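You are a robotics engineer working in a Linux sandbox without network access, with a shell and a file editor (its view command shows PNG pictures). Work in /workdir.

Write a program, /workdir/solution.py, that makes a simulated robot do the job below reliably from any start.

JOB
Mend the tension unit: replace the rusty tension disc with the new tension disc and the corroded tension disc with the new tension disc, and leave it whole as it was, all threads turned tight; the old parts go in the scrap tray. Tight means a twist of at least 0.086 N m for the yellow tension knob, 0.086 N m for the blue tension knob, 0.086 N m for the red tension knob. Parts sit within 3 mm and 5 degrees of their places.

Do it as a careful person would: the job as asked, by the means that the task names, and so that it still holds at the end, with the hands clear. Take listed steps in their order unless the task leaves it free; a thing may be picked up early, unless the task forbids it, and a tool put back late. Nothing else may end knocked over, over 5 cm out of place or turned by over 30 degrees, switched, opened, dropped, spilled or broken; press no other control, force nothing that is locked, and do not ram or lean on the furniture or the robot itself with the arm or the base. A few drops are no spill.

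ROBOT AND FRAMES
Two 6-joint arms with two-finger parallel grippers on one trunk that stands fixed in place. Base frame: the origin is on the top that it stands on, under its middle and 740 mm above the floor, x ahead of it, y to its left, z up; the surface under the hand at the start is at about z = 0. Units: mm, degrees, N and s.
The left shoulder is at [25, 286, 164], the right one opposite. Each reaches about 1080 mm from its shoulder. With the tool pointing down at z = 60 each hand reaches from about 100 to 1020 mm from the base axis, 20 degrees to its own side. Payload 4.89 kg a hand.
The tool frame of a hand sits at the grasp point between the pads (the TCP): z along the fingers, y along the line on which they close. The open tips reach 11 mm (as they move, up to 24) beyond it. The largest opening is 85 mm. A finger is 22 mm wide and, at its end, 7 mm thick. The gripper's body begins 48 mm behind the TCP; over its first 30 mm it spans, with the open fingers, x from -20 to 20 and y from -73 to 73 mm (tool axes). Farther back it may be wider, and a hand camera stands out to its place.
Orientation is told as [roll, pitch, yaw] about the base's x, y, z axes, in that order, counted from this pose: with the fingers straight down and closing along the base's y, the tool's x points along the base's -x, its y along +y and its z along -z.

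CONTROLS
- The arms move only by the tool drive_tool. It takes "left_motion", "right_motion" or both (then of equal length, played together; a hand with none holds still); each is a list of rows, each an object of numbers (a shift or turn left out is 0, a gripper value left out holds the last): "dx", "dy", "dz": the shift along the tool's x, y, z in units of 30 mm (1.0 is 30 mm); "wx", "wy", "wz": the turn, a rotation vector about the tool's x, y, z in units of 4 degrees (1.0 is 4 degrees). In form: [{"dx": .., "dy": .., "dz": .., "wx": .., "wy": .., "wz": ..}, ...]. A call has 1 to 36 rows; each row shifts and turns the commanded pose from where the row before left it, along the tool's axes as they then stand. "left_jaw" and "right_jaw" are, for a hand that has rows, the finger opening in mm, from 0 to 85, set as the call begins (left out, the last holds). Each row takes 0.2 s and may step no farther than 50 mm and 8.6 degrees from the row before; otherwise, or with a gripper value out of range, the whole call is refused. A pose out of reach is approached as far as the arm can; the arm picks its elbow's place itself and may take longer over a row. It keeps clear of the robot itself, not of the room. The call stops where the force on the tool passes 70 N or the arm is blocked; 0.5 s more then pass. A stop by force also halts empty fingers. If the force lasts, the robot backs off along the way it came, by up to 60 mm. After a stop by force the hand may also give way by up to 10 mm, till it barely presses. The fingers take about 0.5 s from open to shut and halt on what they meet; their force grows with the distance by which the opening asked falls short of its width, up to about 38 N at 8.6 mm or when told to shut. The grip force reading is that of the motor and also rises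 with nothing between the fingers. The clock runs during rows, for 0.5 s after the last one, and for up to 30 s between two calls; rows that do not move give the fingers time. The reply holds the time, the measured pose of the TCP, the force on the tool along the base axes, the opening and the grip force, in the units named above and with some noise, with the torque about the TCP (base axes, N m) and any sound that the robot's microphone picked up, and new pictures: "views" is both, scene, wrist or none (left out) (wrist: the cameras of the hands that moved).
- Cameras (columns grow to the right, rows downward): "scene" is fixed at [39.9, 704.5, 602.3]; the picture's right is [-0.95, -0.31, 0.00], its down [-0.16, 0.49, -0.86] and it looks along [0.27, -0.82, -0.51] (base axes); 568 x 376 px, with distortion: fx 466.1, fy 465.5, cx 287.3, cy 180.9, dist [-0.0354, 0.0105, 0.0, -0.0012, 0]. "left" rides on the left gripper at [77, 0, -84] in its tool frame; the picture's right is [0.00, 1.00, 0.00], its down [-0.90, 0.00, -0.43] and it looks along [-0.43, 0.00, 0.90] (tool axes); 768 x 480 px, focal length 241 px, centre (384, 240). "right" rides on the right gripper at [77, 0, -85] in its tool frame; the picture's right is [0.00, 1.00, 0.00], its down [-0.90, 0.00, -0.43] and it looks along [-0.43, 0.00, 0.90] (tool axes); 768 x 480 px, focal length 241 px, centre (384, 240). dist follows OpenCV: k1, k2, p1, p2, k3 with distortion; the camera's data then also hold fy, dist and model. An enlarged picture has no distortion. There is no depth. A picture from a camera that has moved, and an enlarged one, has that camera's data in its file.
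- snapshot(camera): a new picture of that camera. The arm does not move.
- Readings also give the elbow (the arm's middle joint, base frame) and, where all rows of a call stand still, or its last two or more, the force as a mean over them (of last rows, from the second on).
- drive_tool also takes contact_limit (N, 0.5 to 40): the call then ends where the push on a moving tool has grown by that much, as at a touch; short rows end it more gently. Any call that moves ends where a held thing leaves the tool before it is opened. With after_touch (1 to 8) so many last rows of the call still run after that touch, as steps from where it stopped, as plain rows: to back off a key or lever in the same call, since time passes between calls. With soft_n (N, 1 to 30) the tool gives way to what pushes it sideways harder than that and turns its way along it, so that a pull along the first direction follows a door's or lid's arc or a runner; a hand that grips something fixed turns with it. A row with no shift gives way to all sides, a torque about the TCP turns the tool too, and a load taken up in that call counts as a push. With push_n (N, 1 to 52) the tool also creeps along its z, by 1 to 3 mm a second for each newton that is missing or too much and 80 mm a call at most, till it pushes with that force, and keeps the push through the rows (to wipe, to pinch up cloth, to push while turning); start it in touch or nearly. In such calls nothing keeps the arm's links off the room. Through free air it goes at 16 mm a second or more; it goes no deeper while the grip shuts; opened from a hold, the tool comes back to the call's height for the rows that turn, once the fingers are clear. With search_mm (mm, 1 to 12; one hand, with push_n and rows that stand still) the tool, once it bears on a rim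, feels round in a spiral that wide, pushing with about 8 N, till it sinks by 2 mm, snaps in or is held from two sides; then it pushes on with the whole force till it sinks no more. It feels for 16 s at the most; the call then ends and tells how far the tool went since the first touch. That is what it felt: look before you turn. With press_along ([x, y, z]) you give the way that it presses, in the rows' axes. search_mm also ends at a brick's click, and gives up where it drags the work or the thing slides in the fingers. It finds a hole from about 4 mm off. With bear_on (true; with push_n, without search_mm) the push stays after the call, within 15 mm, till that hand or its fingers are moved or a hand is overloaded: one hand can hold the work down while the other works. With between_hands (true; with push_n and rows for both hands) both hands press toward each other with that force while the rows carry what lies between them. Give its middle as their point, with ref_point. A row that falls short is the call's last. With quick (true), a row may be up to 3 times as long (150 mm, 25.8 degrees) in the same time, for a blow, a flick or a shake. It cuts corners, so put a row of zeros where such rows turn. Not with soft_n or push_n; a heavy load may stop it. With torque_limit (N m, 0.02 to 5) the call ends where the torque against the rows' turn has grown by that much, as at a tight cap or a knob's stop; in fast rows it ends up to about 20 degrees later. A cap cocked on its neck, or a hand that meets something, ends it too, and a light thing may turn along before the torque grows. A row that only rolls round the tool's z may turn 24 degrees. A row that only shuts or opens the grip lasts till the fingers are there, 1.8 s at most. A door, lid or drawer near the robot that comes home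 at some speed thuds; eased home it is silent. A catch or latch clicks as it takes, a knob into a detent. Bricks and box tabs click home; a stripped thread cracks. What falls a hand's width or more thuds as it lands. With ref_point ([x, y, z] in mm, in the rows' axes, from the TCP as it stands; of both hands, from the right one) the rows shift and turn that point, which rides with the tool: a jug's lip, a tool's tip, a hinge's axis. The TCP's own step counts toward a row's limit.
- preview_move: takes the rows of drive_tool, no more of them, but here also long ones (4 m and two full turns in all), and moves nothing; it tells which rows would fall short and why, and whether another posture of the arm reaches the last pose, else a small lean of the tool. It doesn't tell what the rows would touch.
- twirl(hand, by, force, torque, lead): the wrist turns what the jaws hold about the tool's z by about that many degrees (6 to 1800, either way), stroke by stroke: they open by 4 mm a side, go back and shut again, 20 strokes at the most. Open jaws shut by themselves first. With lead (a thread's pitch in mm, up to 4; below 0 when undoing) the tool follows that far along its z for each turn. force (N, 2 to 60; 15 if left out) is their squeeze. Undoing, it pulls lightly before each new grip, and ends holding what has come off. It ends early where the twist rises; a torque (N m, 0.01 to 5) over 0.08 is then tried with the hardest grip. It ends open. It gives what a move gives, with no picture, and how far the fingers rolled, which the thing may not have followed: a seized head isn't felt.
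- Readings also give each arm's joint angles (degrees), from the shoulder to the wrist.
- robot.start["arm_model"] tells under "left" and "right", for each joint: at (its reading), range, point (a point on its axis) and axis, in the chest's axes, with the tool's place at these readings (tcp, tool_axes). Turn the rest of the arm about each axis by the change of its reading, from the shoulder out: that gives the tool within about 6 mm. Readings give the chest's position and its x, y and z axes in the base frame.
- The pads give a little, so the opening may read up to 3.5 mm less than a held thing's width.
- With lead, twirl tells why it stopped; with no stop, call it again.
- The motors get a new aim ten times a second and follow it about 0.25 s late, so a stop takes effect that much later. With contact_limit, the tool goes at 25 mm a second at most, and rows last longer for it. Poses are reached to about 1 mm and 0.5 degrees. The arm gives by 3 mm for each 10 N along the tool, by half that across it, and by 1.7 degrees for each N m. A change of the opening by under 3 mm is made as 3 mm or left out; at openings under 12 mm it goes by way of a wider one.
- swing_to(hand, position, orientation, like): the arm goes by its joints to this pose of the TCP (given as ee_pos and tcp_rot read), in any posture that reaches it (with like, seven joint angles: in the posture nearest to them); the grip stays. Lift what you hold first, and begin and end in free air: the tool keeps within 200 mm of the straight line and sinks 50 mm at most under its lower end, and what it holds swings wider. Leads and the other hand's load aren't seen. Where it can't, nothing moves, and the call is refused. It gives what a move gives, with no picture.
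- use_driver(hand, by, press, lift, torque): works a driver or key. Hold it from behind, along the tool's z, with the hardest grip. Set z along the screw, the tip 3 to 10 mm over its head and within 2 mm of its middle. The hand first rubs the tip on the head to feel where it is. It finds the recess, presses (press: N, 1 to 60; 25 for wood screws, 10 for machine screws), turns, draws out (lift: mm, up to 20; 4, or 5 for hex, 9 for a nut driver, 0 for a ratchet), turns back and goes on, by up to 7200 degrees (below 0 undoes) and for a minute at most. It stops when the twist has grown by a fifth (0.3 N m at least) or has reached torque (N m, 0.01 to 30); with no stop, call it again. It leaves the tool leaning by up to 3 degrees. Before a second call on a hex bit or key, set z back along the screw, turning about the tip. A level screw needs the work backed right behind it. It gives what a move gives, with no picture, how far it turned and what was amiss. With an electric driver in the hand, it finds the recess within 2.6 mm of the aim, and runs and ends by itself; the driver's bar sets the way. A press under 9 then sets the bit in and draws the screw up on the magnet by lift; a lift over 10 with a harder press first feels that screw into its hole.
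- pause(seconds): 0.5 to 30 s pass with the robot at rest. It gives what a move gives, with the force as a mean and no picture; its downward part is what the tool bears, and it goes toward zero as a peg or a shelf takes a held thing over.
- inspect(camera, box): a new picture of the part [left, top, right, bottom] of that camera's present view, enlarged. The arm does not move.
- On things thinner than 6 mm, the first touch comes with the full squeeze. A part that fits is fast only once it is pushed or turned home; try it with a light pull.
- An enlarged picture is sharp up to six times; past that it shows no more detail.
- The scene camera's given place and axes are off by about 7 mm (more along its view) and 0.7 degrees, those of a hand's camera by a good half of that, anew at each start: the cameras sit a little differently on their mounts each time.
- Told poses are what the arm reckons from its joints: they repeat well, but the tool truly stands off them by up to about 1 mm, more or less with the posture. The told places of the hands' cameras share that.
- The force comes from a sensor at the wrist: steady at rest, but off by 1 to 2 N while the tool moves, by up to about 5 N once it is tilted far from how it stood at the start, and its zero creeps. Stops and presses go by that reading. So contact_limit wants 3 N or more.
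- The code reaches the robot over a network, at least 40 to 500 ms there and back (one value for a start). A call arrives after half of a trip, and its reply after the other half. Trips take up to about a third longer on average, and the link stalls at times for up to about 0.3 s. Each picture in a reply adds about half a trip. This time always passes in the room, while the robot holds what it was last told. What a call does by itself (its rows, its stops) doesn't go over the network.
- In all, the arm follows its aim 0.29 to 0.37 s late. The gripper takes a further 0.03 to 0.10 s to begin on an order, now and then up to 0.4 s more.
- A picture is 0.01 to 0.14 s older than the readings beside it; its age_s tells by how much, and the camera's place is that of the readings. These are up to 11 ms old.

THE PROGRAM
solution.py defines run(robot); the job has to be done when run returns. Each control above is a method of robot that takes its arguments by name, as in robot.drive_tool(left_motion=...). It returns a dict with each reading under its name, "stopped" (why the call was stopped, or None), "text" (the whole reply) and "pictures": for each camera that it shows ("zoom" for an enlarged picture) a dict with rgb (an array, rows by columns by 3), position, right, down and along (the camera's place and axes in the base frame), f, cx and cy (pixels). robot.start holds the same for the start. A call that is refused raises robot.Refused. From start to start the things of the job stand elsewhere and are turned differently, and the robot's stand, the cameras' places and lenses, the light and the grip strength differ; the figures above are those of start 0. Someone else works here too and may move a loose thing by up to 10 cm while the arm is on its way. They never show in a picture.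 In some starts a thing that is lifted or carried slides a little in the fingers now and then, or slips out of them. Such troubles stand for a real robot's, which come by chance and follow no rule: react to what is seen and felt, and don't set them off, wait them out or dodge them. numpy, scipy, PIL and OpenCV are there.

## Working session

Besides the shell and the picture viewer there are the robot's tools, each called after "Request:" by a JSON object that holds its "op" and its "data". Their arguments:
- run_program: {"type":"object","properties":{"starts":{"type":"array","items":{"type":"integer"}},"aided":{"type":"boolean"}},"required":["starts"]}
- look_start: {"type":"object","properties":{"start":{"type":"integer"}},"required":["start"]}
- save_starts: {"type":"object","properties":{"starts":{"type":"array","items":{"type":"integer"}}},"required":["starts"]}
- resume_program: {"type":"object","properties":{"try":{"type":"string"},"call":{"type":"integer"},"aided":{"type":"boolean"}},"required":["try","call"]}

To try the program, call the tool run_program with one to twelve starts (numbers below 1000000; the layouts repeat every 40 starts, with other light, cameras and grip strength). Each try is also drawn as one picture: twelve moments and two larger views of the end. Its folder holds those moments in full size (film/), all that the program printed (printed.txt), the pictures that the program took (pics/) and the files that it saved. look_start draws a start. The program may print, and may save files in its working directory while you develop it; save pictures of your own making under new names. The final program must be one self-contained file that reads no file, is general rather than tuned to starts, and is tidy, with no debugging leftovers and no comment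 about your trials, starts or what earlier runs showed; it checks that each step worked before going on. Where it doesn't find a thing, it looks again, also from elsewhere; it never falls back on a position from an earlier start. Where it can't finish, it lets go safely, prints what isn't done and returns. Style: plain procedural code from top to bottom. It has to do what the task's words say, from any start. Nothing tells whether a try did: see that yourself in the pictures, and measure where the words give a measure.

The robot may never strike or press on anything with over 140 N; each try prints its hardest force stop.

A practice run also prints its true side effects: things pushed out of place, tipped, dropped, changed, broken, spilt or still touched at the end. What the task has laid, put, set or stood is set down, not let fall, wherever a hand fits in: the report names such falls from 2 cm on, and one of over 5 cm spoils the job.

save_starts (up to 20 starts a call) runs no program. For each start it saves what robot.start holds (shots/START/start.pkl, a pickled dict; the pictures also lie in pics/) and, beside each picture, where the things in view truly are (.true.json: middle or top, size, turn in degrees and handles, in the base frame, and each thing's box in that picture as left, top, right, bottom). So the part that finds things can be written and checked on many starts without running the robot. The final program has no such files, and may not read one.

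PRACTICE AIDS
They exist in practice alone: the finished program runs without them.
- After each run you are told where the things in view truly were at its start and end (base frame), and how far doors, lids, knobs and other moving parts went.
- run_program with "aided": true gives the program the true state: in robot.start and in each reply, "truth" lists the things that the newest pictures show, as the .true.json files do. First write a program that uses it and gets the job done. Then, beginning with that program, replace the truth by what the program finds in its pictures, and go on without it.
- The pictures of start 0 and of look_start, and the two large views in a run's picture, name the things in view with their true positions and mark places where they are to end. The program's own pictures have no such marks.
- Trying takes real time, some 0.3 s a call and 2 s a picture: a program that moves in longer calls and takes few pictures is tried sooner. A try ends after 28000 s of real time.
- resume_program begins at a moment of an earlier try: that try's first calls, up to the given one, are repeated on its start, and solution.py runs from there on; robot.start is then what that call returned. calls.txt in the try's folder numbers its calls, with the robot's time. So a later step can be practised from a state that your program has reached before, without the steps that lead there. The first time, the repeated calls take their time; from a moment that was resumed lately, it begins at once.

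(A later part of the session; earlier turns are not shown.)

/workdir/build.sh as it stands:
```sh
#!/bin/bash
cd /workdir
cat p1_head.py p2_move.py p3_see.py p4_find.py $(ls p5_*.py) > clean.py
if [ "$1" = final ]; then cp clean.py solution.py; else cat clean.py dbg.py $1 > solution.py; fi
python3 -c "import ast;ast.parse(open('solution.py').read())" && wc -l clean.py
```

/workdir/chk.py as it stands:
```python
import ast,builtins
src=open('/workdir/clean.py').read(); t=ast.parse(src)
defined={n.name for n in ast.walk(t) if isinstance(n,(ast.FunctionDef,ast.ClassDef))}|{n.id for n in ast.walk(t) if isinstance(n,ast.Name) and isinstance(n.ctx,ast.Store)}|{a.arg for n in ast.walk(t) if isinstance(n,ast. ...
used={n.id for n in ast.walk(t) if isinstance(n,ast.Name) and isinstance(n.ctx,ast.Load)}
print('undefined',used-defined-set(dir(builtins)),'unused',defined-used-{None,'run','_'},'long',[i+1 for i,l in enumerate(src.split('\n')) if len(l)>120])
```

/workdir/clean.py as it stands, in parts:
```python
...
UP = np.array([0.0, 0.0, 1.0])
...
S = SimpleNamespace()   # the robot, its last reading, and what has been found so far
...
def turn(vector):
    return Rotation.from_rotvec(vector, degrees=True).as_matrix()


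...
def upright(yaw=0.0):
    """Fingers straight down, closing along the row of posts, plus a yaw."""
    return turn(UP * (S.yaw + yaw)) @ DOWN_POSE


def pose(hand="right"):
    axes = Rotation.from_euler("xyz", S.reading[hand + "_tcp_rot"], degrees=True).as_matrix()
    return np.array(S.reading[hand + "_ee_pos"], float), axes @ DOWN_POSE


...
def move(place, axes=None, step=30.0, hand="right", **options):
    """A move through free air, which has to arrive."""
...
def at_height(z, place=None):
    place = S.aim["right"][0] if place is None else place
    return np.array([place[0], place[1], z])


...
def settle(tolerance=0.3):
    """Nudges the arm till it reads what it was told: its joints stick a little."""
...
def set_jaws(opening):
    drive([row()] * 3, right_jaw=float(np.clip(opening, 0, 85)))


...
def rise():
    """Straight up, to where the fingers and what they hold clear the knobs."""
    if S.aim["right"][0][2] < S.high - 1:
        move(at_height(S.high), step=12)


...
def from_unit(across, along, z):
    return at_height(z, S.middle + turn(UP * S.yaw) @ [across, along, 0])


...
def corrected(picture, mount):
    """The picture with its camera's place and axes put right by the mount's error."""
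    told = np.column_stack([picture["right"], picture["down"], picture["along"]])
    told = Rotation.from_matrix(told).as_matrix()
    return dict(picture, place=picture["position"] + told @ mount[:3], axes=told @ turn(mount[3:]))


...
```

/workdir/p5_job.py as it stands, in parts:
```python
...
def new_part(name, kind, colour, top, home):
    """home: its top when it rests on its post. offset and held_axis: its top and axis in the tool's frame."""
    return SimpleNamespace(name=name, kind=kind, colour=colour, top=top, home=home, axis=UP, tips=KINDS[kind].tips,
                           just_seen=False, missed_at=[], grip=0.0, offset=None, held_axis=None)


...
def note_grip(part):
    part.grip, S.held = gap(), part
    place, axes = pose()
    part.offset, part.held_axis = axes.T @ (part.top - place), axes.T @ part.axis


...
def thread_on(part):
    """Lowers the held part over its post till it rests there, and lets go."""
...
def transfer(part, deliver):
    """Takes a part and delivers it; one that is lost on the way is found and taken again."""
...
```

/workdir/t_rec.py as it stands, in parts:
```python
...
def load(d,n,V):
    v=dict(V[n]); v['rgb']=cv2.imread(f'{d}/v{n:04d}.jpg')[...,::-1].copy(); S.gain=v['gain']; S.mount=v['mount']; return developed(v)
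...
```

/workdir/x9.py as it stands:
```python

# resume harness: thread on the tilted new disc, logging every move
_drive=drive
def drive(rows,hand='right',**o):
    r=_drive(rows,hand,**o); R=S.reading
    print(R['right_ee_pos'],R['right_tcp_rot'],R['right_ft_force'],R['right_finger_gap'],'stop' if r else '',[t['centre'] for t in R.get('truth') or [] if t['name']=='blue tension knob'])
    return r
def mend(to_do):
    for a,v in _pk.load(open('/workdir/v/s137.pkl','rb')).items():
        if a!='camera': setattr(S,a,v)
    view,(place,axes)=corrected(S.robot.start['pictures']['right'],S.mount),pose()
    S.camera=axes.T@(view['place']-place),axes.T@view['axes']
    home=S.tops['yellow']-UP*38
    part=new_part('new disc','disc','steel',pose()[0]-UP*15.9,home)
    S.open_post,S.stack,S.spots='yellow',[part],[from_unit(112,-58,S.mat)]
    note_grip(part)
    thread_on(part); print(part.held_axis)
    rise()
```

```bash
cd /workdir && cat p4_find.py
```

```text
# ---------------------------------------------------------------- finding the job

def knob_patches(view, name, z):
    """The places on the mat of round patches with this knob's colour, pale or not."""
    mat = mat_region(view)
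    masks = [ndimage.binary_opening(is_colour(view["rgb"], name, strength) & mat) for strength in (1.0, 0.7, 0.4)]
    return [blob.place for mask in masks for blob in blobs(view, mask, z) if 17 < blob.short and blob.long < 48]


def knobs_in(view, z, names=KNOBS):
    """The places of these knobs, which have to be spaced like their posts."""
    along = POST_SPACING * np.array([KNOBS.index(name) for name in names])

    def misfit(places):
        return np.abs(apart(places[:, None], places) - np.abs(along[:, None] - along)).max()

    best = min(map(np.array, product(*(knob_patches(view, name, z) for name in names))), key=misfit, default=None)
    return best if best is not None and misfit(best) < 16 else None


def find_unit():
    """Looks over the table till the knobs are seen; takes the light's colour from the mat."""
    z = MAT_DEPTH + 9
    for x, y in ((300, 0), (300, -180), (300, 160), (400, 0), (400, -180), (400, 160)):
        move([x, y, LOOKOUT], DOWN_POSE, step=45)
        view = snapshot()
        green = view["rgb"][mat_region(view) & is_colour(view["rgb"], "green")]
        if len(green) > 5000:
            gain = S.gain * MAT_COLOUR / np.median(green, axis=0)
            S.gain = gain / gain.min()
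            tops = knobs_in(snapshot(), z)
            if tops is not None:
                return tops
    raise Trouble("the tension unit was not found")


def note_unit(tops):
    S.tops = dict(zip(KNOBS, tops))
    S.middle = tops.mean(0)
    along = tops[0] - tops[2]
    S.yaw = np.degrees(np.arctan2(along[1], along[0])) % 180 - 90
    S.mat, S.plate = S.middle[2] - MAT_DEPTH, S.middle[2] - PLATE_DEPTH
    S.high, S.low = S.middle[2] + 40, S.mat + 58


def touch_knob(name):
    """Feels the height of a knob's top with the fingertips."""
    top = S.tops[name]
    go_over(top, top[2] + 36, opening=14)
    if not feel_down(top[2] + 12):
        raise Trouble(f"the {name} knob was not felt where it was seen")
    z = pose()[0][2] - finger_reach(gap())
    rise()
    return z


def sight_knobs(place, yaw, reach):
    """Looks at each knob from a place; gives the pictures with the pixel of the knob's top."""
    go_over(place, place[2], upright(yaw), opening=85)
    drive([row()])
    sights = []
    for index, top in enumerate(S.tops.values()):
        view = close_up(top, 64 + reach)
        knob = in_view(view, top, 40) and locate(view, "knob", top, reach, heights=(-10, -5, 0, 5, 10), free=True)
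        if knob:
            sights.append(SimpleNamespace(view=view, index=index, pixel=project(view, knob.top), pose=pose()))
    return sights


def fit_mount(sights, z):
    """The mounting error and knob places with which all sightings agree."""
    if len(sights) < 7 or len({sight.index for sight in sights}) < 3:
        raise Trouble("the knobs were not seen well enough to calibrate the camera")

    def misses(x):
        seen = [on_plane(corrected(s.view, x[:6]), s.pixel, z)[:2] - x[6:].reshape(3, 2)[s.index] for s in sights]
        return np.concatenate(seen + [x[:3] * 0.01, x[3:6] * 0.1])

    first = np.r_[S.mount, np.array(list(S.tops.values()))[:, :2].ravel()]
    x = least_squares(misses, first, loss="soft_l1", f_scale=0.2).x
    note_unit(np.column_stack([x[6:].reshape(3, 2), np.full(3, z)]))
    S.mount = x[:6]
    cameras = [(corrected(s.view, S.mount), *s.pose) for s in sights]
    S.camera = (np.mean([axes.T @ (view["place"] - place) for view, place, axes in cameras], axis=0),
                Rotation.from_matrix([axes.T @ view["axes"] for view, _, axes in cameras]).mean().as_matrix())


def calibrate():
    """Finds the camera's mounting error and the knobs by looking at them from all round."""
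    sights = sight_knobs(S.middle + UP * 150, 0, 22)
    for yaw in (0, -85, 90, 170):
        sights += sight_knobs(S.middle + UP * 75, yaw, 22)
    fit_mount(sights, S.middle[2])
    z = touch_knob(KNOBS[1])
    fit_mount(sights, z)
    for top in S.tops.values():
        sights += sight_knobs(top + UP * 22, 0, 6)
    fit_mount(sights, z)


def look_at_post(name, free=False):
    """Looks closely at a post with its knob on; gives the picture and the knob."""
    top = S.tops[name]
    for back, reach in ((0, 5), (20, 12), (-15, 12)):
        go_over(top - turn(UP * S.yaw) @ [back, 0, 0], top[2] + 32, opening=50)
        view = close_up(top - UP * 15)
        knob = locate(view, "knob", top, reach, heights=(0, 2, 4, 6, 8) if free else (0,), free=free)
        if knob:
            return view, knob
    raise Trouble(f"the {name} knob was not found on its post")


def disc_state(view, top):
    """'rusty', 'corroded' or None, by the colour of the edge that faces the camera."""
    edge = circle(top, 14.8, 1.6)
    toward = (view["place"] - top)[:2]
    edge = edge[(edge - top)[:, :2] @ toward > 0.6 * 14.6 * np.linalg.norm(toward)]
    shares = {name: colour_share(view, edge, name) for name in OLD_DISCS}
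    worst = max(shares, key=shares.get)
    return worst if shares[worst] > 0.5 else None


def old_discs_on(name):
    """The old discs on a post, each with its level in the stack."""
    view, knob = look_at_post(name)
    S.tops[name] = knob.top
    states = {level: disc_state(view, knob.top - UP * depth)
              for level, (kind, depth) in enumerate(STACK) if kind == "disc"}
    return {state: (name, level) for level, state in states.items() if state}


def overviews():
    """Pictures of the whole board, from one place after another."""
    for across, along in ((50, 0), (70, -140), (130, 0), (70, 120)):
        go_over(from_unit(across, along, 0), S.mat + 240, opening=85)
        yield snapshot()


def find_new_discs():
    """The tops of the bright discs that wait on the board, on pegs or beside them."""
    tops = []
    for view in overviews():
        for blob in blobs(view, is_colour(view["rgb"], "steel") & mat_region(view), S.mat + PEG_HEIGHT + 4):
            if 20 < blob.short and blob.long < 40 and not over_unit(blob.place, 20):
                disc = locate(close_up(blob.place), "disc", blob.place, 8, heights=(0, -PEG_HEIGHT))
                if disc and all(apart(disc.top, top) > 22 for top in tops):
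                    tops.append(disc.top)
        if len(tops) >= len(OLD_DISCS):
            return sorted(tops, key=lambda top: apart(top, S.middle))
    raise Trouble("the new tension discs were not found")


def tray_in(view):
    """The scrap tray, if the whole of it shows."""
    red = ndimage.binary_opening(is_colour(view["rgb"], "red"), iterations=2)
    for blob in blobs(view, red, S.mat + TRAY_RIM, 500):
        if abs(blob.long - TRAY_SIZE[0]) < 22 and abs(blob.short - TRAY_SIZE[1]) < 22:
            return blob
    return None


def find_tray():
    for view in overviews():
        tray = tray_in(view)
        if tray:
            return tray
    raise Trouble("the scrap tray was not found")


def free_spots(count):
    """Bare places on the mat beyond the unit, where parts can stand."""
    for view in overviews():
        grid = plane_grid(from_unit(115, 0, S.mat), 250, 0.5)
        green = is_colour(sample(view["rgb"], project(view, grid)), "green") & in_view(view, grid)
        room = ndimage.distance_transform_edt(ndimage.binary_closing(green, iterations=2)) * 2
        places, spots = grid[(room > 36) & (unit_frame(grid)[..., 0] > 108)], []
        while len(places) and len(spots) < count:
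            spots.append(places[np.linalg.norm(unit_frame(places) - [112, 0], axis=1).argmin()])
            places = places[np.linalg.norm(places - spots[-1], axis=1) > 58]
        if len(spots) == count:
            return spots
    raise Trouble("there is no room on the mat for the parts")


# ---------------------------------------------------------------- finding things that have moved

def shift_unit(before, after):
    """Notes that the unit, with the parts on it, has moved so that these knobs stand at new places."""
    old, new = before[-1] - before[0], after[-1] - after[0]
    turned = turn(UP * np.degrees(np.arctan2(np.cross(old, new)[2], old @ new)))

    def moved(place):
        return at_height(place[2], after.mean(0) + turned @ (place - before.mean(0)))

    note_unit(np.array([moved(top) for top in S.tops.values()]))
    for part in S.stack:
        part.top = moved(part.top) if np.allclose(part.top, part.home) else part.top
        part.home = moved(part.home)


def follow_unit():
    """Checks by the knobs that are screwed on whether the unit has been moved, and follows it."""
    names = [name for name in KNOBS if name != S.open_post]
    before = np.array([S.tops[name] for name in names])
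    for places in chain([before], (knobs_in(view, S.middle[2], names) for view in overviews())):
        if places is None:
            continue
        go_over(places.mean(0) + turn(UP * S.yaw) @ [55, 0, 0], S.high, opening=85)
        knobs = [locate(close_up(place), "knob", place, 12) for place in places]
        if all(knobs):
            after = np.array([knob.top for knob in knobs])
            if apart(before, after).max() > 1.2:
                print("The unit has been moved.")
                shift_unit(before, after)
                S.spots = free_spots(len(S.spots))
            return


def standing_discs(view, part):
    """Discs that lean on edge against something, by their bright upper rims; each axis points to the free side."""
    bright = is_colour(view["rgb"], part.colour) & (view["rgb"].max(-1) > 150)
    found = []
    for rim in blobs(view, bright, S.mat + 26):
        if 16 < rim.long < 34 and rim.short < 0.45 * rim.long and not over_unit(rim.place, -10):
            under, normal = at_height(S.mat + 14, rim.place), turn(UP * rim.angle) @ [0, 1, 0]
            axis = max((normal, -normal), key=lambda side: room_around(np.array([under + 12 * side]), part))
            found.append(SimpleNamespace(top=under + 7 * axis, axis=axis))
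    return found


def locate_fallen(view, part, near, least):
    """A part in a picture, whichever way up it has come to rest."""
    found = None
    for kind in [kind for kind in KINDS if part.kind in kind]:
        seen = locate(view, kind, near, 10, np.arange(-12, 9, 4), True, least, ASLANT if kind == "disc" else LEVEL)
        if seen and colour_share(view, circle(seen.top, 6), part.colour, 0.4 if part.kind == "knob" else 0.8) > 0.35:
            found, seen.axis = seen, seen.axis if kind == part.kind else -seen.axis
        least = max(0.6, found.score if found else 0)
    if found:
        return found
    if part.kind == "disc":
        return next((disc for disc in standing_discs(view, part) if np.linalg.norm(disc.top - near) < 12), None)
    if part.kind == "knob":
        return locate_lying_knob(view, near - UP * 4, part.colour)
    return locate_lying_spring(view, near - UP * 6)


def meeting_point(sights):
    """Where the lines of sight meet, each given by two points, and by how much they miss."""
    flats = [np.eye(3) - np.outer(b - a, b - a) / np.sum((b - a) ** 2) for a, b in sights]
    point = np.linalg.solve(sum(flats), sum(flat @ a for flat, (a, _) in zip(flats, sights)))
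    return point, max(np.linalg.norm(flat @ (point - a)) for flat, (a, _) in zip(flats, sights))


def pinpoint(part, near, least):
    """Looks at a place from three sides; gives the part that two looks agree on, or None."""
    go_to_look(near, S.high)
    earlier = []
    for wrist in (0, 120, -120):
        roll(wrist - wrist_angle())
        view = close_up(near)
        seen = locate_fallen(view, part, near, least)
        for camera, other in earlier if seen else []:
            top, miss = meeting_point([(camera, other.top), (view["place"], seen.top)])
            lying = abs(seen.axis[2]) < 0.65
            if miss < (2.5 if lying else 0.8) and seen.axis @ other.axis > 0.95 and abs(top[2] - near[2]) < 22:
                seen.top = at_height(near[2], top) if lying else top
                seen.axis = (seen.axis + other.axis) / np.linalg.norm(seen.axis + other.axis)
                return seen
        earlier += [(view["place"], seen)] if seen else []
    return None


def places_like(part, middle, reach, half_width):
    """Takes a picture; gives the places in it that look most like the part and hold no other."""
    view, height = close_up(middle, half_width), KINDS[part.kind].height
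    others = [other.top for other in S.loose]
    others += [top - UP * depth for top in S.tops.values() for depth in range(0, 44, 6)]
    found = []
    for floor in (S.mat, S.mat + PEG_HEIGHT, S.plate):
        level = at_height(floor + height, middle)
        leans = ASLANT if part.kind == "disc" and floor != S.mat + PEG_HEIGHT else LEVEL
        matches = [match[:2] for kind, shape in KINDS.items() if part.kind in kind
                   for match in rim_matches(view, level, shape.rims, reach, 0.4, leans, 2.5)]
        if part.kind == "disc" and floor == S.mat:
            matches += [(0.45, disc.top) for disc in standing_discs(view, part)]
        if part.kind == "spring" and floor != S.mat + PEG_HEIGHT:
            matches += [(score + 0.35, place + UP * 6)
                        for score, place in coil_matches(view, level - UP * 6, reach, 0.12, 2.5)]
        if part.kind == "knob" and floor != S.mat + PEG_HEIGHT:
            patches = blobs(view, is_colour(view["rgb"], part.colour), level[2] - 4)
            matches += [(0.7, blob.place + UP * 4) for blob in patches if 13 < blob.short and blob.long < 40]
        hidden = on_plane(view, project(view, others), level[2])
        found += [(score, place) for score, place in matches if apart(place, hidden).min() > 9
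                  and (unit_frame(place)[0] < FAR_SIDE - 12 if floor < S.plate else over_unit(place, 15))]
    places = []
    for _, place in sorted(found, key=lambda peak: -peak[0]):
        if all(np.linalg.norm(project(view, place) - project(view, other)) > 15 for other in places):
            places.append(place)
    return places[:3]


def knob_stands(part):
    """The tops of the knobs that stand on the mat, if the part is a disc and so can lie on one."""
    return [other.top for other in S.loose if other.kind == "knob" and part.kind == "disc"]


def likely_places(part):
    """Where a lost part may be: on its post or a loose knob, near where it was last, anywhere on the board."""
    last = at_height(S.mat, part.top)
    perches = [part.home] + [top + UP * KINDS["disc"].height for top in knob_stands(part)]
    yield from (place for place in perches if apart(last, place) < 45)
    go_to_look(last, S.high + 40)
    yield from places_like(part, last, 120, 128)
    yield from perches
    for _ in overviews():
        yield from places_like(part, at_height(S.mat), 220, 160)


def find_again(part):
    """Searches till a lost part is seen at a place where no other part is and it has not been missed twice."""
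    for near in likely_places(part):
        seen = pinpoint(part, near, 0.3 if near is part.home else 0.45)
        if not seen or any(np.linalg.norm(seen.top - other.top) < 3.5 for other in S.loose):
            continue
        if sum(apart(seen.top, place) < 6 for place in part.missed_at) > 1:
            continue
        if apart(seen.top, part.home) < 4 and abs(seen.top[2] - part.home[2]) < 2:
            seen.top, seen.axis = part.home, UP
        elif any(apart(seen.top, top) < 4 and seen.top[2] < part.home[2] + 2 for top in S.tops.values()):
            continue
        part.top, part.axis, part.just_seen = seen.top, seen.axis, True
        return
    raise Trouble(f"the {part.name} was not found again")
```

```bash
cd /workdir && sed -n 243,256p runs/030_start137/calls.txt; ./build.sh x9.py
```

```text
243 447.0 s drive_tool
244 448.7 s drive_tool
245 452.7 s drive_tool
246 455.0 s drive_tool
247 457.1 s drive_tool
248 457.5 s inspect
249 459.7 s drive_tool
250 461.0 s drive_tool
251 462.3 s drive_tool
252 463.6 s drive_tool
253 464.9 s drive_tool
254 466.2 s drive_tool
255 467.6 s drive_tool
256 468.9 s drive_tool
1214 clean.py
```

Request:
{"op": "resume_program", "data": {"try": "030_start137", "call": 249, "aided": true}}

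```text
start 137: the program ran to its end; ended at 516 s after 33 calls; force stops 0; side effects: none; picture: runs/033_start137/film.png
truly, at the start (base frame, mm): tension disc middle [320.0, -210.0, 23.0], turned -90.0 degrees; tension disc middle [220.0, 25.0, 59.0], turned -90.0 degrees; tension spring middle [220.0, 25.0, 70.0], turned -90.0 degrees; tension disc middle [220.0, -40.0, 55.0], turned -90.0 degrees; tension disc middle [220.0, -40.0, 59.0], turned -90.0 degrees; tension spring middle [220.0, -40.0, 70.0], turned -90.0 degrees; tension disc middle [320.0, -280.0, 23.0], turned -90.0 degrees; tension disc middle [220.0, -105.0, 59.0], turned -90.0 degrees; tension spring middle [220.0, -105.0, 70.0], turned -90.0 degrees; yellow tension knob middle [220.0, 25.0, 87.0], turned -90.0 degrees; blue tension knob middle [220.0, -40.0, 87.0], turned -90.0 degrees; red tension knob middle [220.0, -105.0, 87.0], turned -90.0 degrees; rusty tension disc middle [220.0, 25.0, 55.0], turned -90.0 degrees; tray top [240.0, 175.0, 13.0], turned 0.0 degrees; tension unit leaflet middle [527.0, -52.0, 133.0], turned -93.0 degrees; scrap tray middle [240.0, 175.0, 20.0], turned 0.0 degrees
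truly, at the end (base frame, mm): tension disc middle [220.0, 25.0, 55.0], turned -89.0 degrees; tension disc middle [332.0, -40.0, 27.0], turned -121.0 degrees; tension spring middle [331.0, 17.0, 18.0], turned -90.0 degrees; tension disc middle [220.0, -40.0, 55.0], turned -90.0 degrees; tension disc middle [220.0, -40.0, 59.0], turned -90.0 degrees; tension spring middle [220.0, -40.0, 70.0], turned -90.0 degrees; tension disc middle [320.0, -280.0, 23.0], turned -90.0 degrees; tension disc middle [220.0, -105.0, 59.0], turned -90.0 degrees; tension spring middle [220.0, -105.0, 70.0], turned -90.0 degrees; yellow tension knob middle [333.0, -40.0, 17.0], turned 131.0 degrees; blue tension knob middle [220.0, -40.0, 87.0], turned -90.0 degrees; red tension knob middle [220.0, -105.0, 87.0], turned -90.0 degrees; rusty tension disc middle [278.0, 175.0, 15.0], turned -90.0 degrees; corroded tension disc middle [220.0, -105.0, 55.0], turned -90.0 degrees; tray top [240.0, 175.0, 13.0], turned 0.0 degrees; tension bracket middle [220.0, -40.0, 50.0], turned -90.0 degrees
[221.0, 22.0, 134.8] [10.7, 1.3, -0.1] [-0.4, 0.3, -1.1] 30.0  [[220.0, -40.0, 87.0]]
[221.1, 25.3, 134.4] [-0.3, -0.1, 0.1] [0.2, -0.4, -0.5] 30.0  [[220.0, -40.0, 87.0]]
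[220.2, 25.0, 115.6] [-0.2, 0.0, 0.1] [0.0, 0.3, -0.6] 30.0  [[220.0, -40.0, 87.0]]
[220.2, 24.9, 115.6] [-0.2, 0.0, 0.1] [-0.1, 0.3, -0.6] 30.0  [[220.0, -40.0, 87.0]]
[220.2, 24.9, 115.6] [-0.2, 0.0, 0.1] [0.0, 0.3, -0.7] 30.0  [[220.0, -40.0, 87.0]]
[220.2, 24.9, 115.6] [-0.2, 0.0, 0.1] [-0.2, 0.4, -0.4] 30.0  [[220.0, -40.0, 87.0]]
[220.2, 24.9, 115.6] [-0.2, 0.0, 0.1] [0.0, 0.2, -0.8] 30.0  [[220.0, -40.0, 87.0]]
[220.0, 25.7, 110.0] [-0.2, 0.0, 0.1] [0.7, -0.6, -1.0] 30.0 stop [[220.0, -40.0, 87.0]]
[219.9, 25.4, 134.6] [-0.2, 0.0, 0.1] [-0.4, 0.2, -0.8] 30.0  [[220.0, -40.0, 87.0]]
[274.6, -72.8, 134.8] [0.0, 0.1, 0.1] [-0.2, 0.3, -0.7] 30.0  [[220.0, -40.0, 87.0]]
[294.9, -72.9, 134.6] [0.2, 0.2, 0.1] [-0.4, -0.4, 0.2] 30.0  [[220.0, -40.0, 87.0]]
[294.3, -72.9, 67.2] [0.2, 0.2, 0.1] [-0.2, -0.3, -0.4] 30.0  [[220.0, -40.0, 87.0]]
[294.2, 24.6, 67.1] [0.1, 0.2, 0.1] [0.0, -0.2, -1.1] 30.0  [[220.0, -40.0, 87.0]]
[294.4, 24.2, 135.0] [0.1, 0.2, 0.1] [-0.3, 0.3, -1.2] 30.0  [[220.0, -40.0, 87.0]]
[219.8, 24.5, 134.9] [0.2, 0.2, 0.1] [-0.1, 0.1, -0.1] 30.0  [[220.0, -40.0, 87.0]]
[219.4, 24.5, 115.6] [0.1, 0.2, 0.1] [0.1, 0.3, -0.2] 30.0  [[220.0, -40.0, 87.0]]
[219.4, 24.5, 115.7] [0.2, 0.2, 0.1] [0.2, 0.0, 0.0] 30.0  [[220.0, -40.0, 87.0]]
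[220.4, 24.8, 115.4] [0.2, 0.2, 0.1] [0.4, -0.1, 0.1] 30.0  [[220.0, -40.0, 87.0]]
[220.4, 24.8, 115.4] [0.2, 0.2, 0.1] [0.5, -0.4, 0.2] 30.0  [[220.0, -40.0, 87.0]]
[219.6, 25.4, 115.4] [0.2, 0.2, 0.1] [0.0, 0.1, -0.2] 30.0  [[220.0, -40.0, 87.0]]
[219.6, 25.4, 115.4] [0.2, 0.2, 0.1] [-0.1, 0.0, -0.1] 30.0  [[220.0, -40.0, 87.0]]
[219.9, 24.6, 115.3] [0.2, 0.2, 0.1] [0.3, -0.1, -0.7] 30.0  [[220.0, -40.0, 87.0]]
[219.9, 24.4, 105.7] [0.2, 0.2, 0.1] [0.5, 0.1, -0.5] 30.0  [[220.0, -40.0, 87.0]]
[220.0, 24.8, 76.4] [0.1, 0.2, 0.1] [-0.1, 0.6, -0.6] 30.0  [[220.0, -40.0, 87.0]]
[219.9, 24.8, 73.4] [0.2, 0.2, 0.1] [0.5, -0.2, -0.1] 30.0 stop [[220.0, -40.0, 87.0]]
[219.9, 24.8, 73.4] [0.2, 0.2, 0.1] [0.3, -0.2, -0.4] 40.4  [[220.0, -40.0, 87.0]]
[ 0.01350448  0.00503094 -0.99989615]
[219.8, 24.5, 135.4] [0.2, 0.2, 0.1] [-0.2, 0.5, -1.1] 40.4  [[220.0, -40.0, 87.0]]
The tension unit is mended.
[219.3, 25.2, 249.9] [0.2, 0.2, 0.1] [0.2, -0.3, -0.6] 40.4  [[220.0, -40.0, 87.0]]
```

```bash
cd /workdir && cat runs/033_start137/log.txt | cut -c1-230; ls runs/030_start137/pics | sed -n 1,200p | tr '\n' ' '; echo; ls runs/031_start137/pics runs/033_start137; python3 - <<'E'
import cv2,numpy as np,glob
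fs=['runs/031_start137/v0002.jpg','runs/032_start137/v0002.jpg']+sorted(glob.glob('runs/033_start137/v0*.jpg'))[1:2]
ims=[cv2.resize(cv2.imread(f),(768,480)) for f in fs]
print(fs)
while len(ims)<4: ims.append(ims[0]*0)
cv2.imwrite('v/cmp137.png',np.vstack([np.hstack(ims[:2]),np.hstack(ims[2:4])]))
E
```

```text
> thread_on({name=new disc, top=[220.8, 21.8, 98.0], axis=[0.0, 0.0, 1.0], offset=[-0.36, -2.95, 15.62]}) t=459.7
  > look_in_hand({name=new disc, top=[220.8, 21.8, 98.0], axis=[0.0, 0.0, 1.0], offset=[-0.36, -2.95, 15.62]}) t=463.5
    locate(view#3, disc, [220.67, 21.98, 119.38], 10) = {top=[220.75, 24.89, 118.49], axis=[-0.01, 0.01, 1.0], seen=0.797, score=0.819}
  look_in_hand() = True
  . #9 t=474.0 [220.0, 25.7, 110.0] [-0.2, 0.0, 0.1] F [0.7, -0.6, -1.0] gap 30.0 stopped in row 8 (right hand): 
  > follow_unit() t=474.0
    locate(view#12, knob, [220.23, -39.93, 95.0], 12) = {top=[220.66, -40.11, 95.0], axis=[-0.0, -0.0, 1.0], seen=0.792, score=0.859}
    locate(view#13, knob, [220.2, -104.97, 95.0], 12) = {top=[220.57, -105.06, 95.0], axis=[-0.0, 0.0, 1.0], seen=0.661, score=0.807}
  > look_in_hand({name=new disc, top=[220.8, 21.8, 98.0], axis=[0.0, 0.0, 1.0], offset=[-0.44, -0.03, 16.51]}) t=489.6
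    locate(view#19, disc, [220.75, 24.89, 118.49], 10) = {top=[220.74, 24.89, 118.51], axis=[-0.01, 0.01, 1.0], seen=0.792, score=0.814}
  look_in_hand() = True
  . #29 t=509.1 [219.9, 24.8, 73.4] [0.2, 0.2, 0.1] F [0.5, -0.2, -0.1] gap 30.0 stopped in row 6 (right hand): 
  . #30 t=511.0 [219.9, 24.8, 73.4] [0.2, 0.2, 0.1] F [0.3, -0.2, -0.4] gap 40.4 
> withdraw() t=513.3
mount [-1.25  1.   -5.02  0.14 -0.14 -0.22] real 82
000_left.json 000_left.png 000_right.json 000_right.png 000_scene.json 000_scene.png 004_right.json 004_right.png 005_right.json 005_right.png 008_zoom.json 008_zoom.png 010_zoom.json 010_zoom.png 011_zoom.json 011_zoom.png 015_zoom.json 015_zoom.png 016_zoom.json 016_zoom.png 017_zoom.json 017_zoom.png 021_zoom.json 021_zoom.png 022_zoom.json 022_zoom.png 023_zoom.json 023_zoom.png 027_zoom.json 027_zoom.png 028_zoom.json 028_zoom.png 029_zoom.json 029_zoom.png 033_zoom.json 033_zoom.png 034_zoom.json 034_zoom.png 035_zoom.json 035_zoom.png 046_zoom.json 046_zoom.png 047_zoom.json 047_zoom.png 048_zoom.json 048_zoom.png 054_zoom.json 054_zoom.png 055_zoom.json 055_zoom.png 056_zoom.json 056_zoom.png 062_zoom.json 062_zoom.png 063_zoom.json 063_zoom.png 065_zoom.json 065_zoom.png 070_zoom.json 070_zoom.png 074_zoom.json 074_zoom.png 079_zoom.json 079_zoom.png 083_right.json 083_right.png 085_right.json 085_right.png 086_zoom.json 086_zoom.png 088_zoom.json 088_zoom.png 090_zoom.json 090_zoom.png 091_zoom.json 091_zoom.png 092_zoom.json 092_zoom.png 100_right.json 100_right.png 103_zoom.json 103_zoom.png 165_zoom.json 165_zoom.png 172_zoom.json 172_zoom.png 187_zoom.json 187_zoom.png 194_zoom.json 194_zoom.png 210_zoom.json 210_zoom.png 211_zoom.json 211_zoom.png 213_zoom.json 213_zoom.png 216_zoom.json 216_zoom.png 218_zoom.json 218_zoom.png 232_zoom.json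 232_zoom.png 238_zoom.json 238_zoom.png 259_right.json 259_right.png 261_zoom.json 261_zoom.png 268_zoom.json 268_zoom.png 269_zoom.json 269_zoom.png 274_zoom.json 274_zoom.png 289_zoom.json 289_zoom.png 308_zoom.json 308_zoom.png 322_zoom.json 322_zoom.png 331_zoom.json 331_zoom.png 332_zoom.json 332_zoom.png 334_right.json 334_right.png 342_zoom.json 342_zoom.png 352_zoom.json 352_zoom.png 364_zoom.json 364_zoom.png 383_zoom.json 383_zoom.png 393_zoom.json 393_zoom.png 460_zoom.json 460_zoom.png 463_zoom.json 463_zoom.png 464_zoom.json 464_zoom.png 465_zoom.json 465_zoom.png 471_right.json 471_right.png 474_zoom.json 474_zoom.png 522_zoom.json 522_zoom.png 528_zoom.json 528_zoom.png 542_zoom.json 542_zoom.png 549_zoom.json 549_zoom.png 570_zoom.json 570_zoom.png 576_zoom.json 576_zoom.png 593_right.json 593_right.png 595_zoom.json 595_zoom.png 601_zoom.json 601_zoom.png 602_zoom.json 602_zoom.png 608_zoom.json 608_zoom.png 621_zoom.json 621_zoom.png 635_zoom.json 635_zoom.png 645_zoom.json 645_zoom.png 659_zoom.json 659_zoom.png 676_zoom.json 676_zoom.png 689_zoom.json 689_zoom.png 706_zoom.json 706_zoom.png 787_zoom.json 787_zoom.png 790_zoom.json 790_zoom.png 791_zoom.json 791_zoom.png 792_zoom.json 792_zoom.png 
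runs/031_start137/pics:
290_right.json
290_right.png
292_zoom.json
292_zoom.png

runs/033_start137:
calls.txt
film
film.png
log.txt
pics
printed.txt
solution.py
states.pkl
v0003.jpg
v0012.jpg
v0013.jpg
v0019.jpg
views.pkl
['runs/031_start137/v0002.jpg', 'runs/032_start137/v0002.jpg', 'runs/033_start137/v0012.jpg']
```

View /workdir/v/cmp137.png

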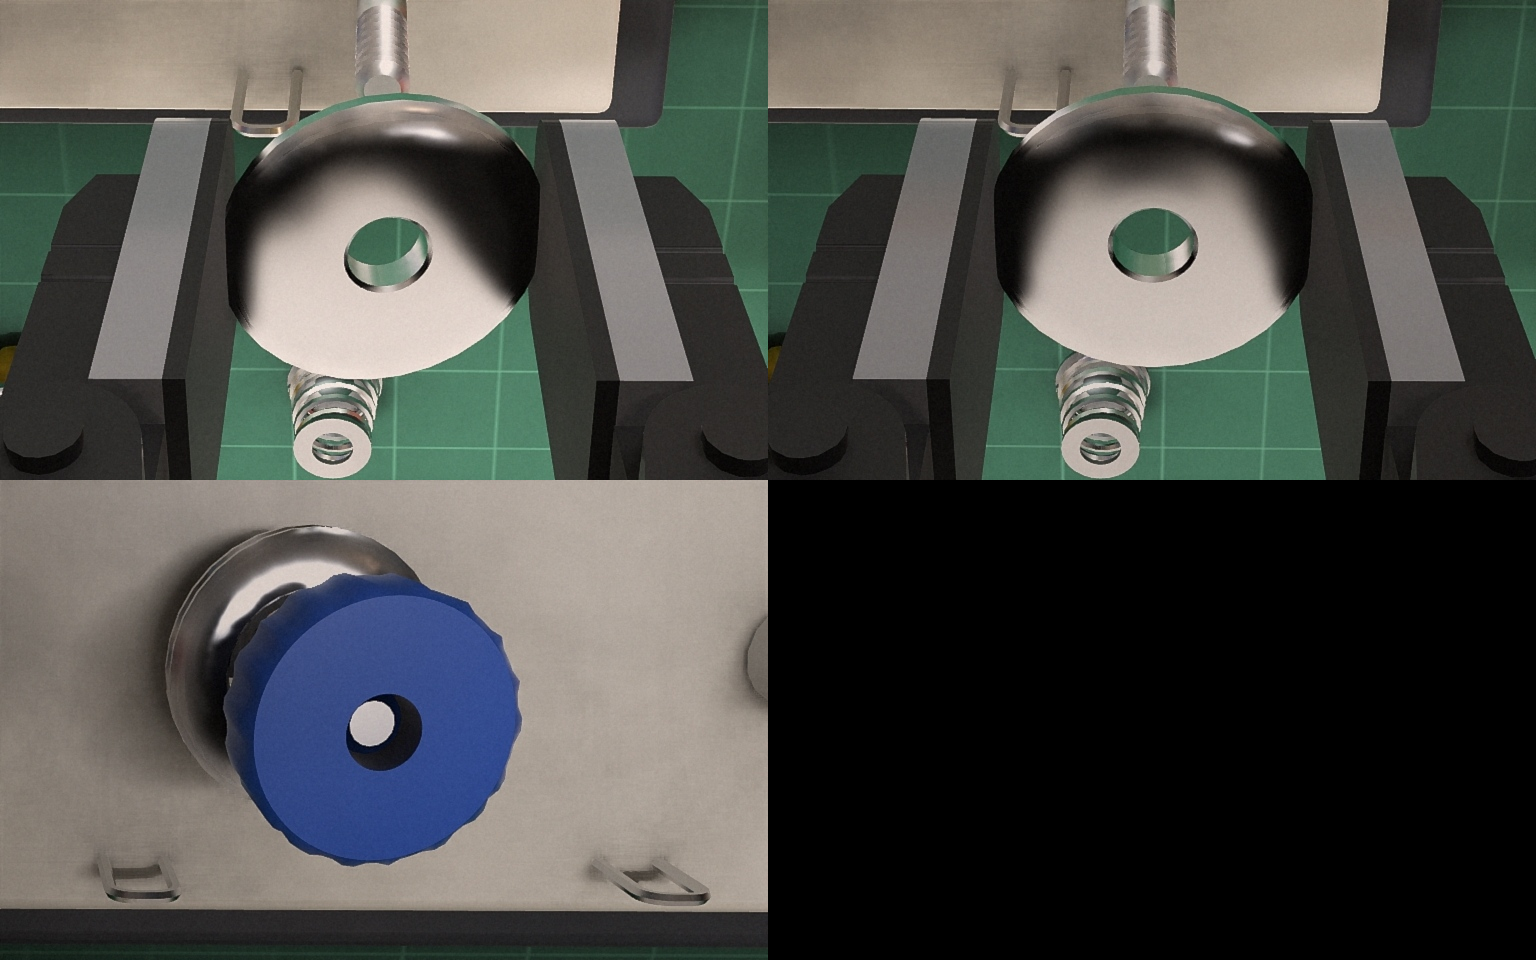

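```bash
cd /workdir && cat > x10.py <<'E'

# resume harness: grip the disc askew on its post, lift it off and thread it on again
def mend(to_do):
    for a,v in _pk.load(open('/workdir/v/s137.pkl','rb')).items():
        if a!='camera': setattr(S,a,v)
    view,(place,axes)=corrected(S.robot.start['pictures']['right'],S.mount),pose()
    S.camera=axes.T@(view['place']-place),axes.T@view['axes']
    home=S.tops['yellow']-UP*38
    part=new_part('new disc','disc','steel',pose()[0]-UP*15.9,home)
    S.open_post,S.stack,S.spots='yellow',[part],[from_unit(112,-58,S.mat)]
    note_grip(part)
    thread_on(part)
    for lean in (-7,-11,-11,-14):
        rise()
        axes=turn([lean,0,0])@upright()
        place=home-UP*2-axes@UP*16.5
        move(at_height(S.high,place),axes,right_jaw=41.0)
        move(place,axes,step=6); settle()
        set_jaws(21); note_grip(part)
        move(at_height(S.high),step=4)
        t=S.reading['clock']
        transfer(part,thread_on)
        R=S.reading
        print(lean,'held',part.held_axis.round(2),'took',round(R['clock']-t),R['right_ee_pos'],R['right_tcp_rot'],R['right_ft_force'],
              [(t['name'][:4],t['centre']) for t in R.get('truth') or [] if t['name']=='blue tension knob'])
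    rise()
E
./build.sh x10.py
```

```text
1214 clean.py
```

Request:
{"op": "resume_program", "data": {"try": "030_start137", "call": 247, "aided": true}}

```text
start 137: the program ran to its end; ended at 631 s after 87 calls; force stops 0; side effects: none; picture: runs/034_start137/film.png
truly, at the start (base frame, mm): tension disc middle [320.0, -210.0, 23.0], turned -90.0 degrees; tension disc middle [220.0, 25.0, 59.0], turned -90.0 degrees; tension spring middle [220.0, 25.0, 70.0], turned -90.0 degrees; tension disc middle [220.0, -40.0, 55.0], turned -90.0 degrees; tension disc middle [220.0, -40.0, 59.0], turned -90.0 degrees; tension spring middle [220.0, -40.0, 70.0], turned -90.0 degrees; tension disc middle [320.0, -280.0, 23.0], turned -90.0 degrees; tension disc middle [220.0, -105.0, 59.0], turned -90.0 degrees; tension spring middle [220.0, -105.0, 70.0], turned -90.0 degrees; yellow tension knob middle [220.0, 25.0, 87.0], turned -90.0 degrees; blue tension knob middle [220.0, -40.0, 87.0], turned -90.0 degrees; red tension knob middle [220.0, -105.0, 87.0], turned -90.0 degrees; rusty tension disc middle [220.0, 25.0, 55.0], turned -90.0 degrees; tray top [240.0, 175.0, 13.0], turned 0.0 degrees; tension unit leaflet middle [527.0, -52.0, 133.0], turned -93.0 degrees; scrap tray middle [240.0, 175.0, 20.0], turned 0.0 degrees
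truly, at the end (base frame, mm): tension disc middle [220.0, 25.0, 55.0], turned -92.0 degrees; tension disc middle [332.0, -40.0, 27.0], turned -121.0 degrees; tension spring middle [331.0, 18.0, 18.0], turned -90.0 degrees; tension disc middle [220.0, -40.0, 55.0], turned -90.0 degrees; tension disc middle [220.0, -40.0, 59.0], turned -90.0 degrees; tension spring middle [220.0, -40.0, 70.0], turned -90.0 degrees; tension disc middle [320.0, -280.0, 23.0], turned -90.0 degrees; tension disc middle [220.0, -105.0, 59.0], turned -90.0 degrees; tension spring middle [220.0, -105.0, 70.0], turned -90.0 degrees; yellow tension knob middle [333.0, -40.0, 17.0], turned 131.0 degrees; blue tension knob middle [220.0, -40.0, 87.0], turned -90.0 degrees; red tension knob middle [220.0, -105.0, 87.0], turned -90.0 degrees; rusty tension disc middle [278.0, 175.0, 15.0], turned -90.0 degrees; corroded tension disc middle [220.0, -105.0, 55.0], turned -90.0 degrees; tray top [240.0, 175.0, 13.0], turned 0.0 degrees; tension bracket middle [220.0, -40.0, 50.0], turned -90.0 degrees
-7 held [ 0.01 -0.14 -0.99] took 21 [219.9, 25.5, 71.8] [-2.0, 0.3, -0.2] [0.2, 0.6, -0.1] [('blue', [220.0, -40.0, 87.0])]
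-11 held [ 0.01 -0.2  -0.98] took 24 [220.1, 25.4, 72.6] [-2.1, 0.8, -0.2] [0.2, 0.2, 0.2] [('blue', [220.0, -40.0, 87.0])]
-11 held [ 0.06 -0.15 -0.99] took 15 [220.5, 25.1, 72.2] [-1.7, 3.4, -0.2] [0.1, -0.3, -0.2] [('blue', [220.0, -40.0, 87.0])]
-14 held [ 0.06 -0.19 -0.98] took 22 [221.4, 25.6, 72.2] [-2.3, 3.6, -0.2] [0.2, 0.2, -0.3] [('blue', [220.0, -40.0, 87.0])]
The tension unit is mended.
```

```bash
cd /workdir && ./build.sh final && python3 chk.py; md5sum solution.py clean.py; cp solution.py old2/final_035.py; grep -nE "open\(|pickle|truth|imwrite|/workdir" solution.py; tail -n 18 solution.py
```

```text
1214 clean.py
undefined set() unused set() long []
83c93c5ce1e0071071475ca1b07cd802  solution.py
83c93c5ce1e0071071475ca1b07cd802  clean.py
        let_go()
    glide(at_height(max(250, S.aim["right"][0][2])), step=15)


def run(robot):
    S.robot, S.reading = robot, robot.start
    S.aim = {hand: pose(hand) for hand in ("left", "right")}
    S.held, S.open_post, S.stack, S.loose, S.spots, S.scrapped = None, None, [], [], [], 0
    S.mount, S.gain = np.zeros(6), np.ones(3)
    view, (place, axes) = corrected(robot.start["pictures"]["right"], S.mount), pose()
    S.camera = axes.T @ (view["place"] - place), axes.T @ view["axes"]
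    to_do = [f"replacing the {state} disc" for state in OLD_DISCS] + ["checking that all knobs are tight"]
    try:
        mend(to_do)
        print("The tension unit is mended.")
    except (Trouble, Lost, robot.Refused) as trouble:
        print(f"Stopped: {trouble}. Not done: {', '.join(to_do)}.")
    withdraw()
```

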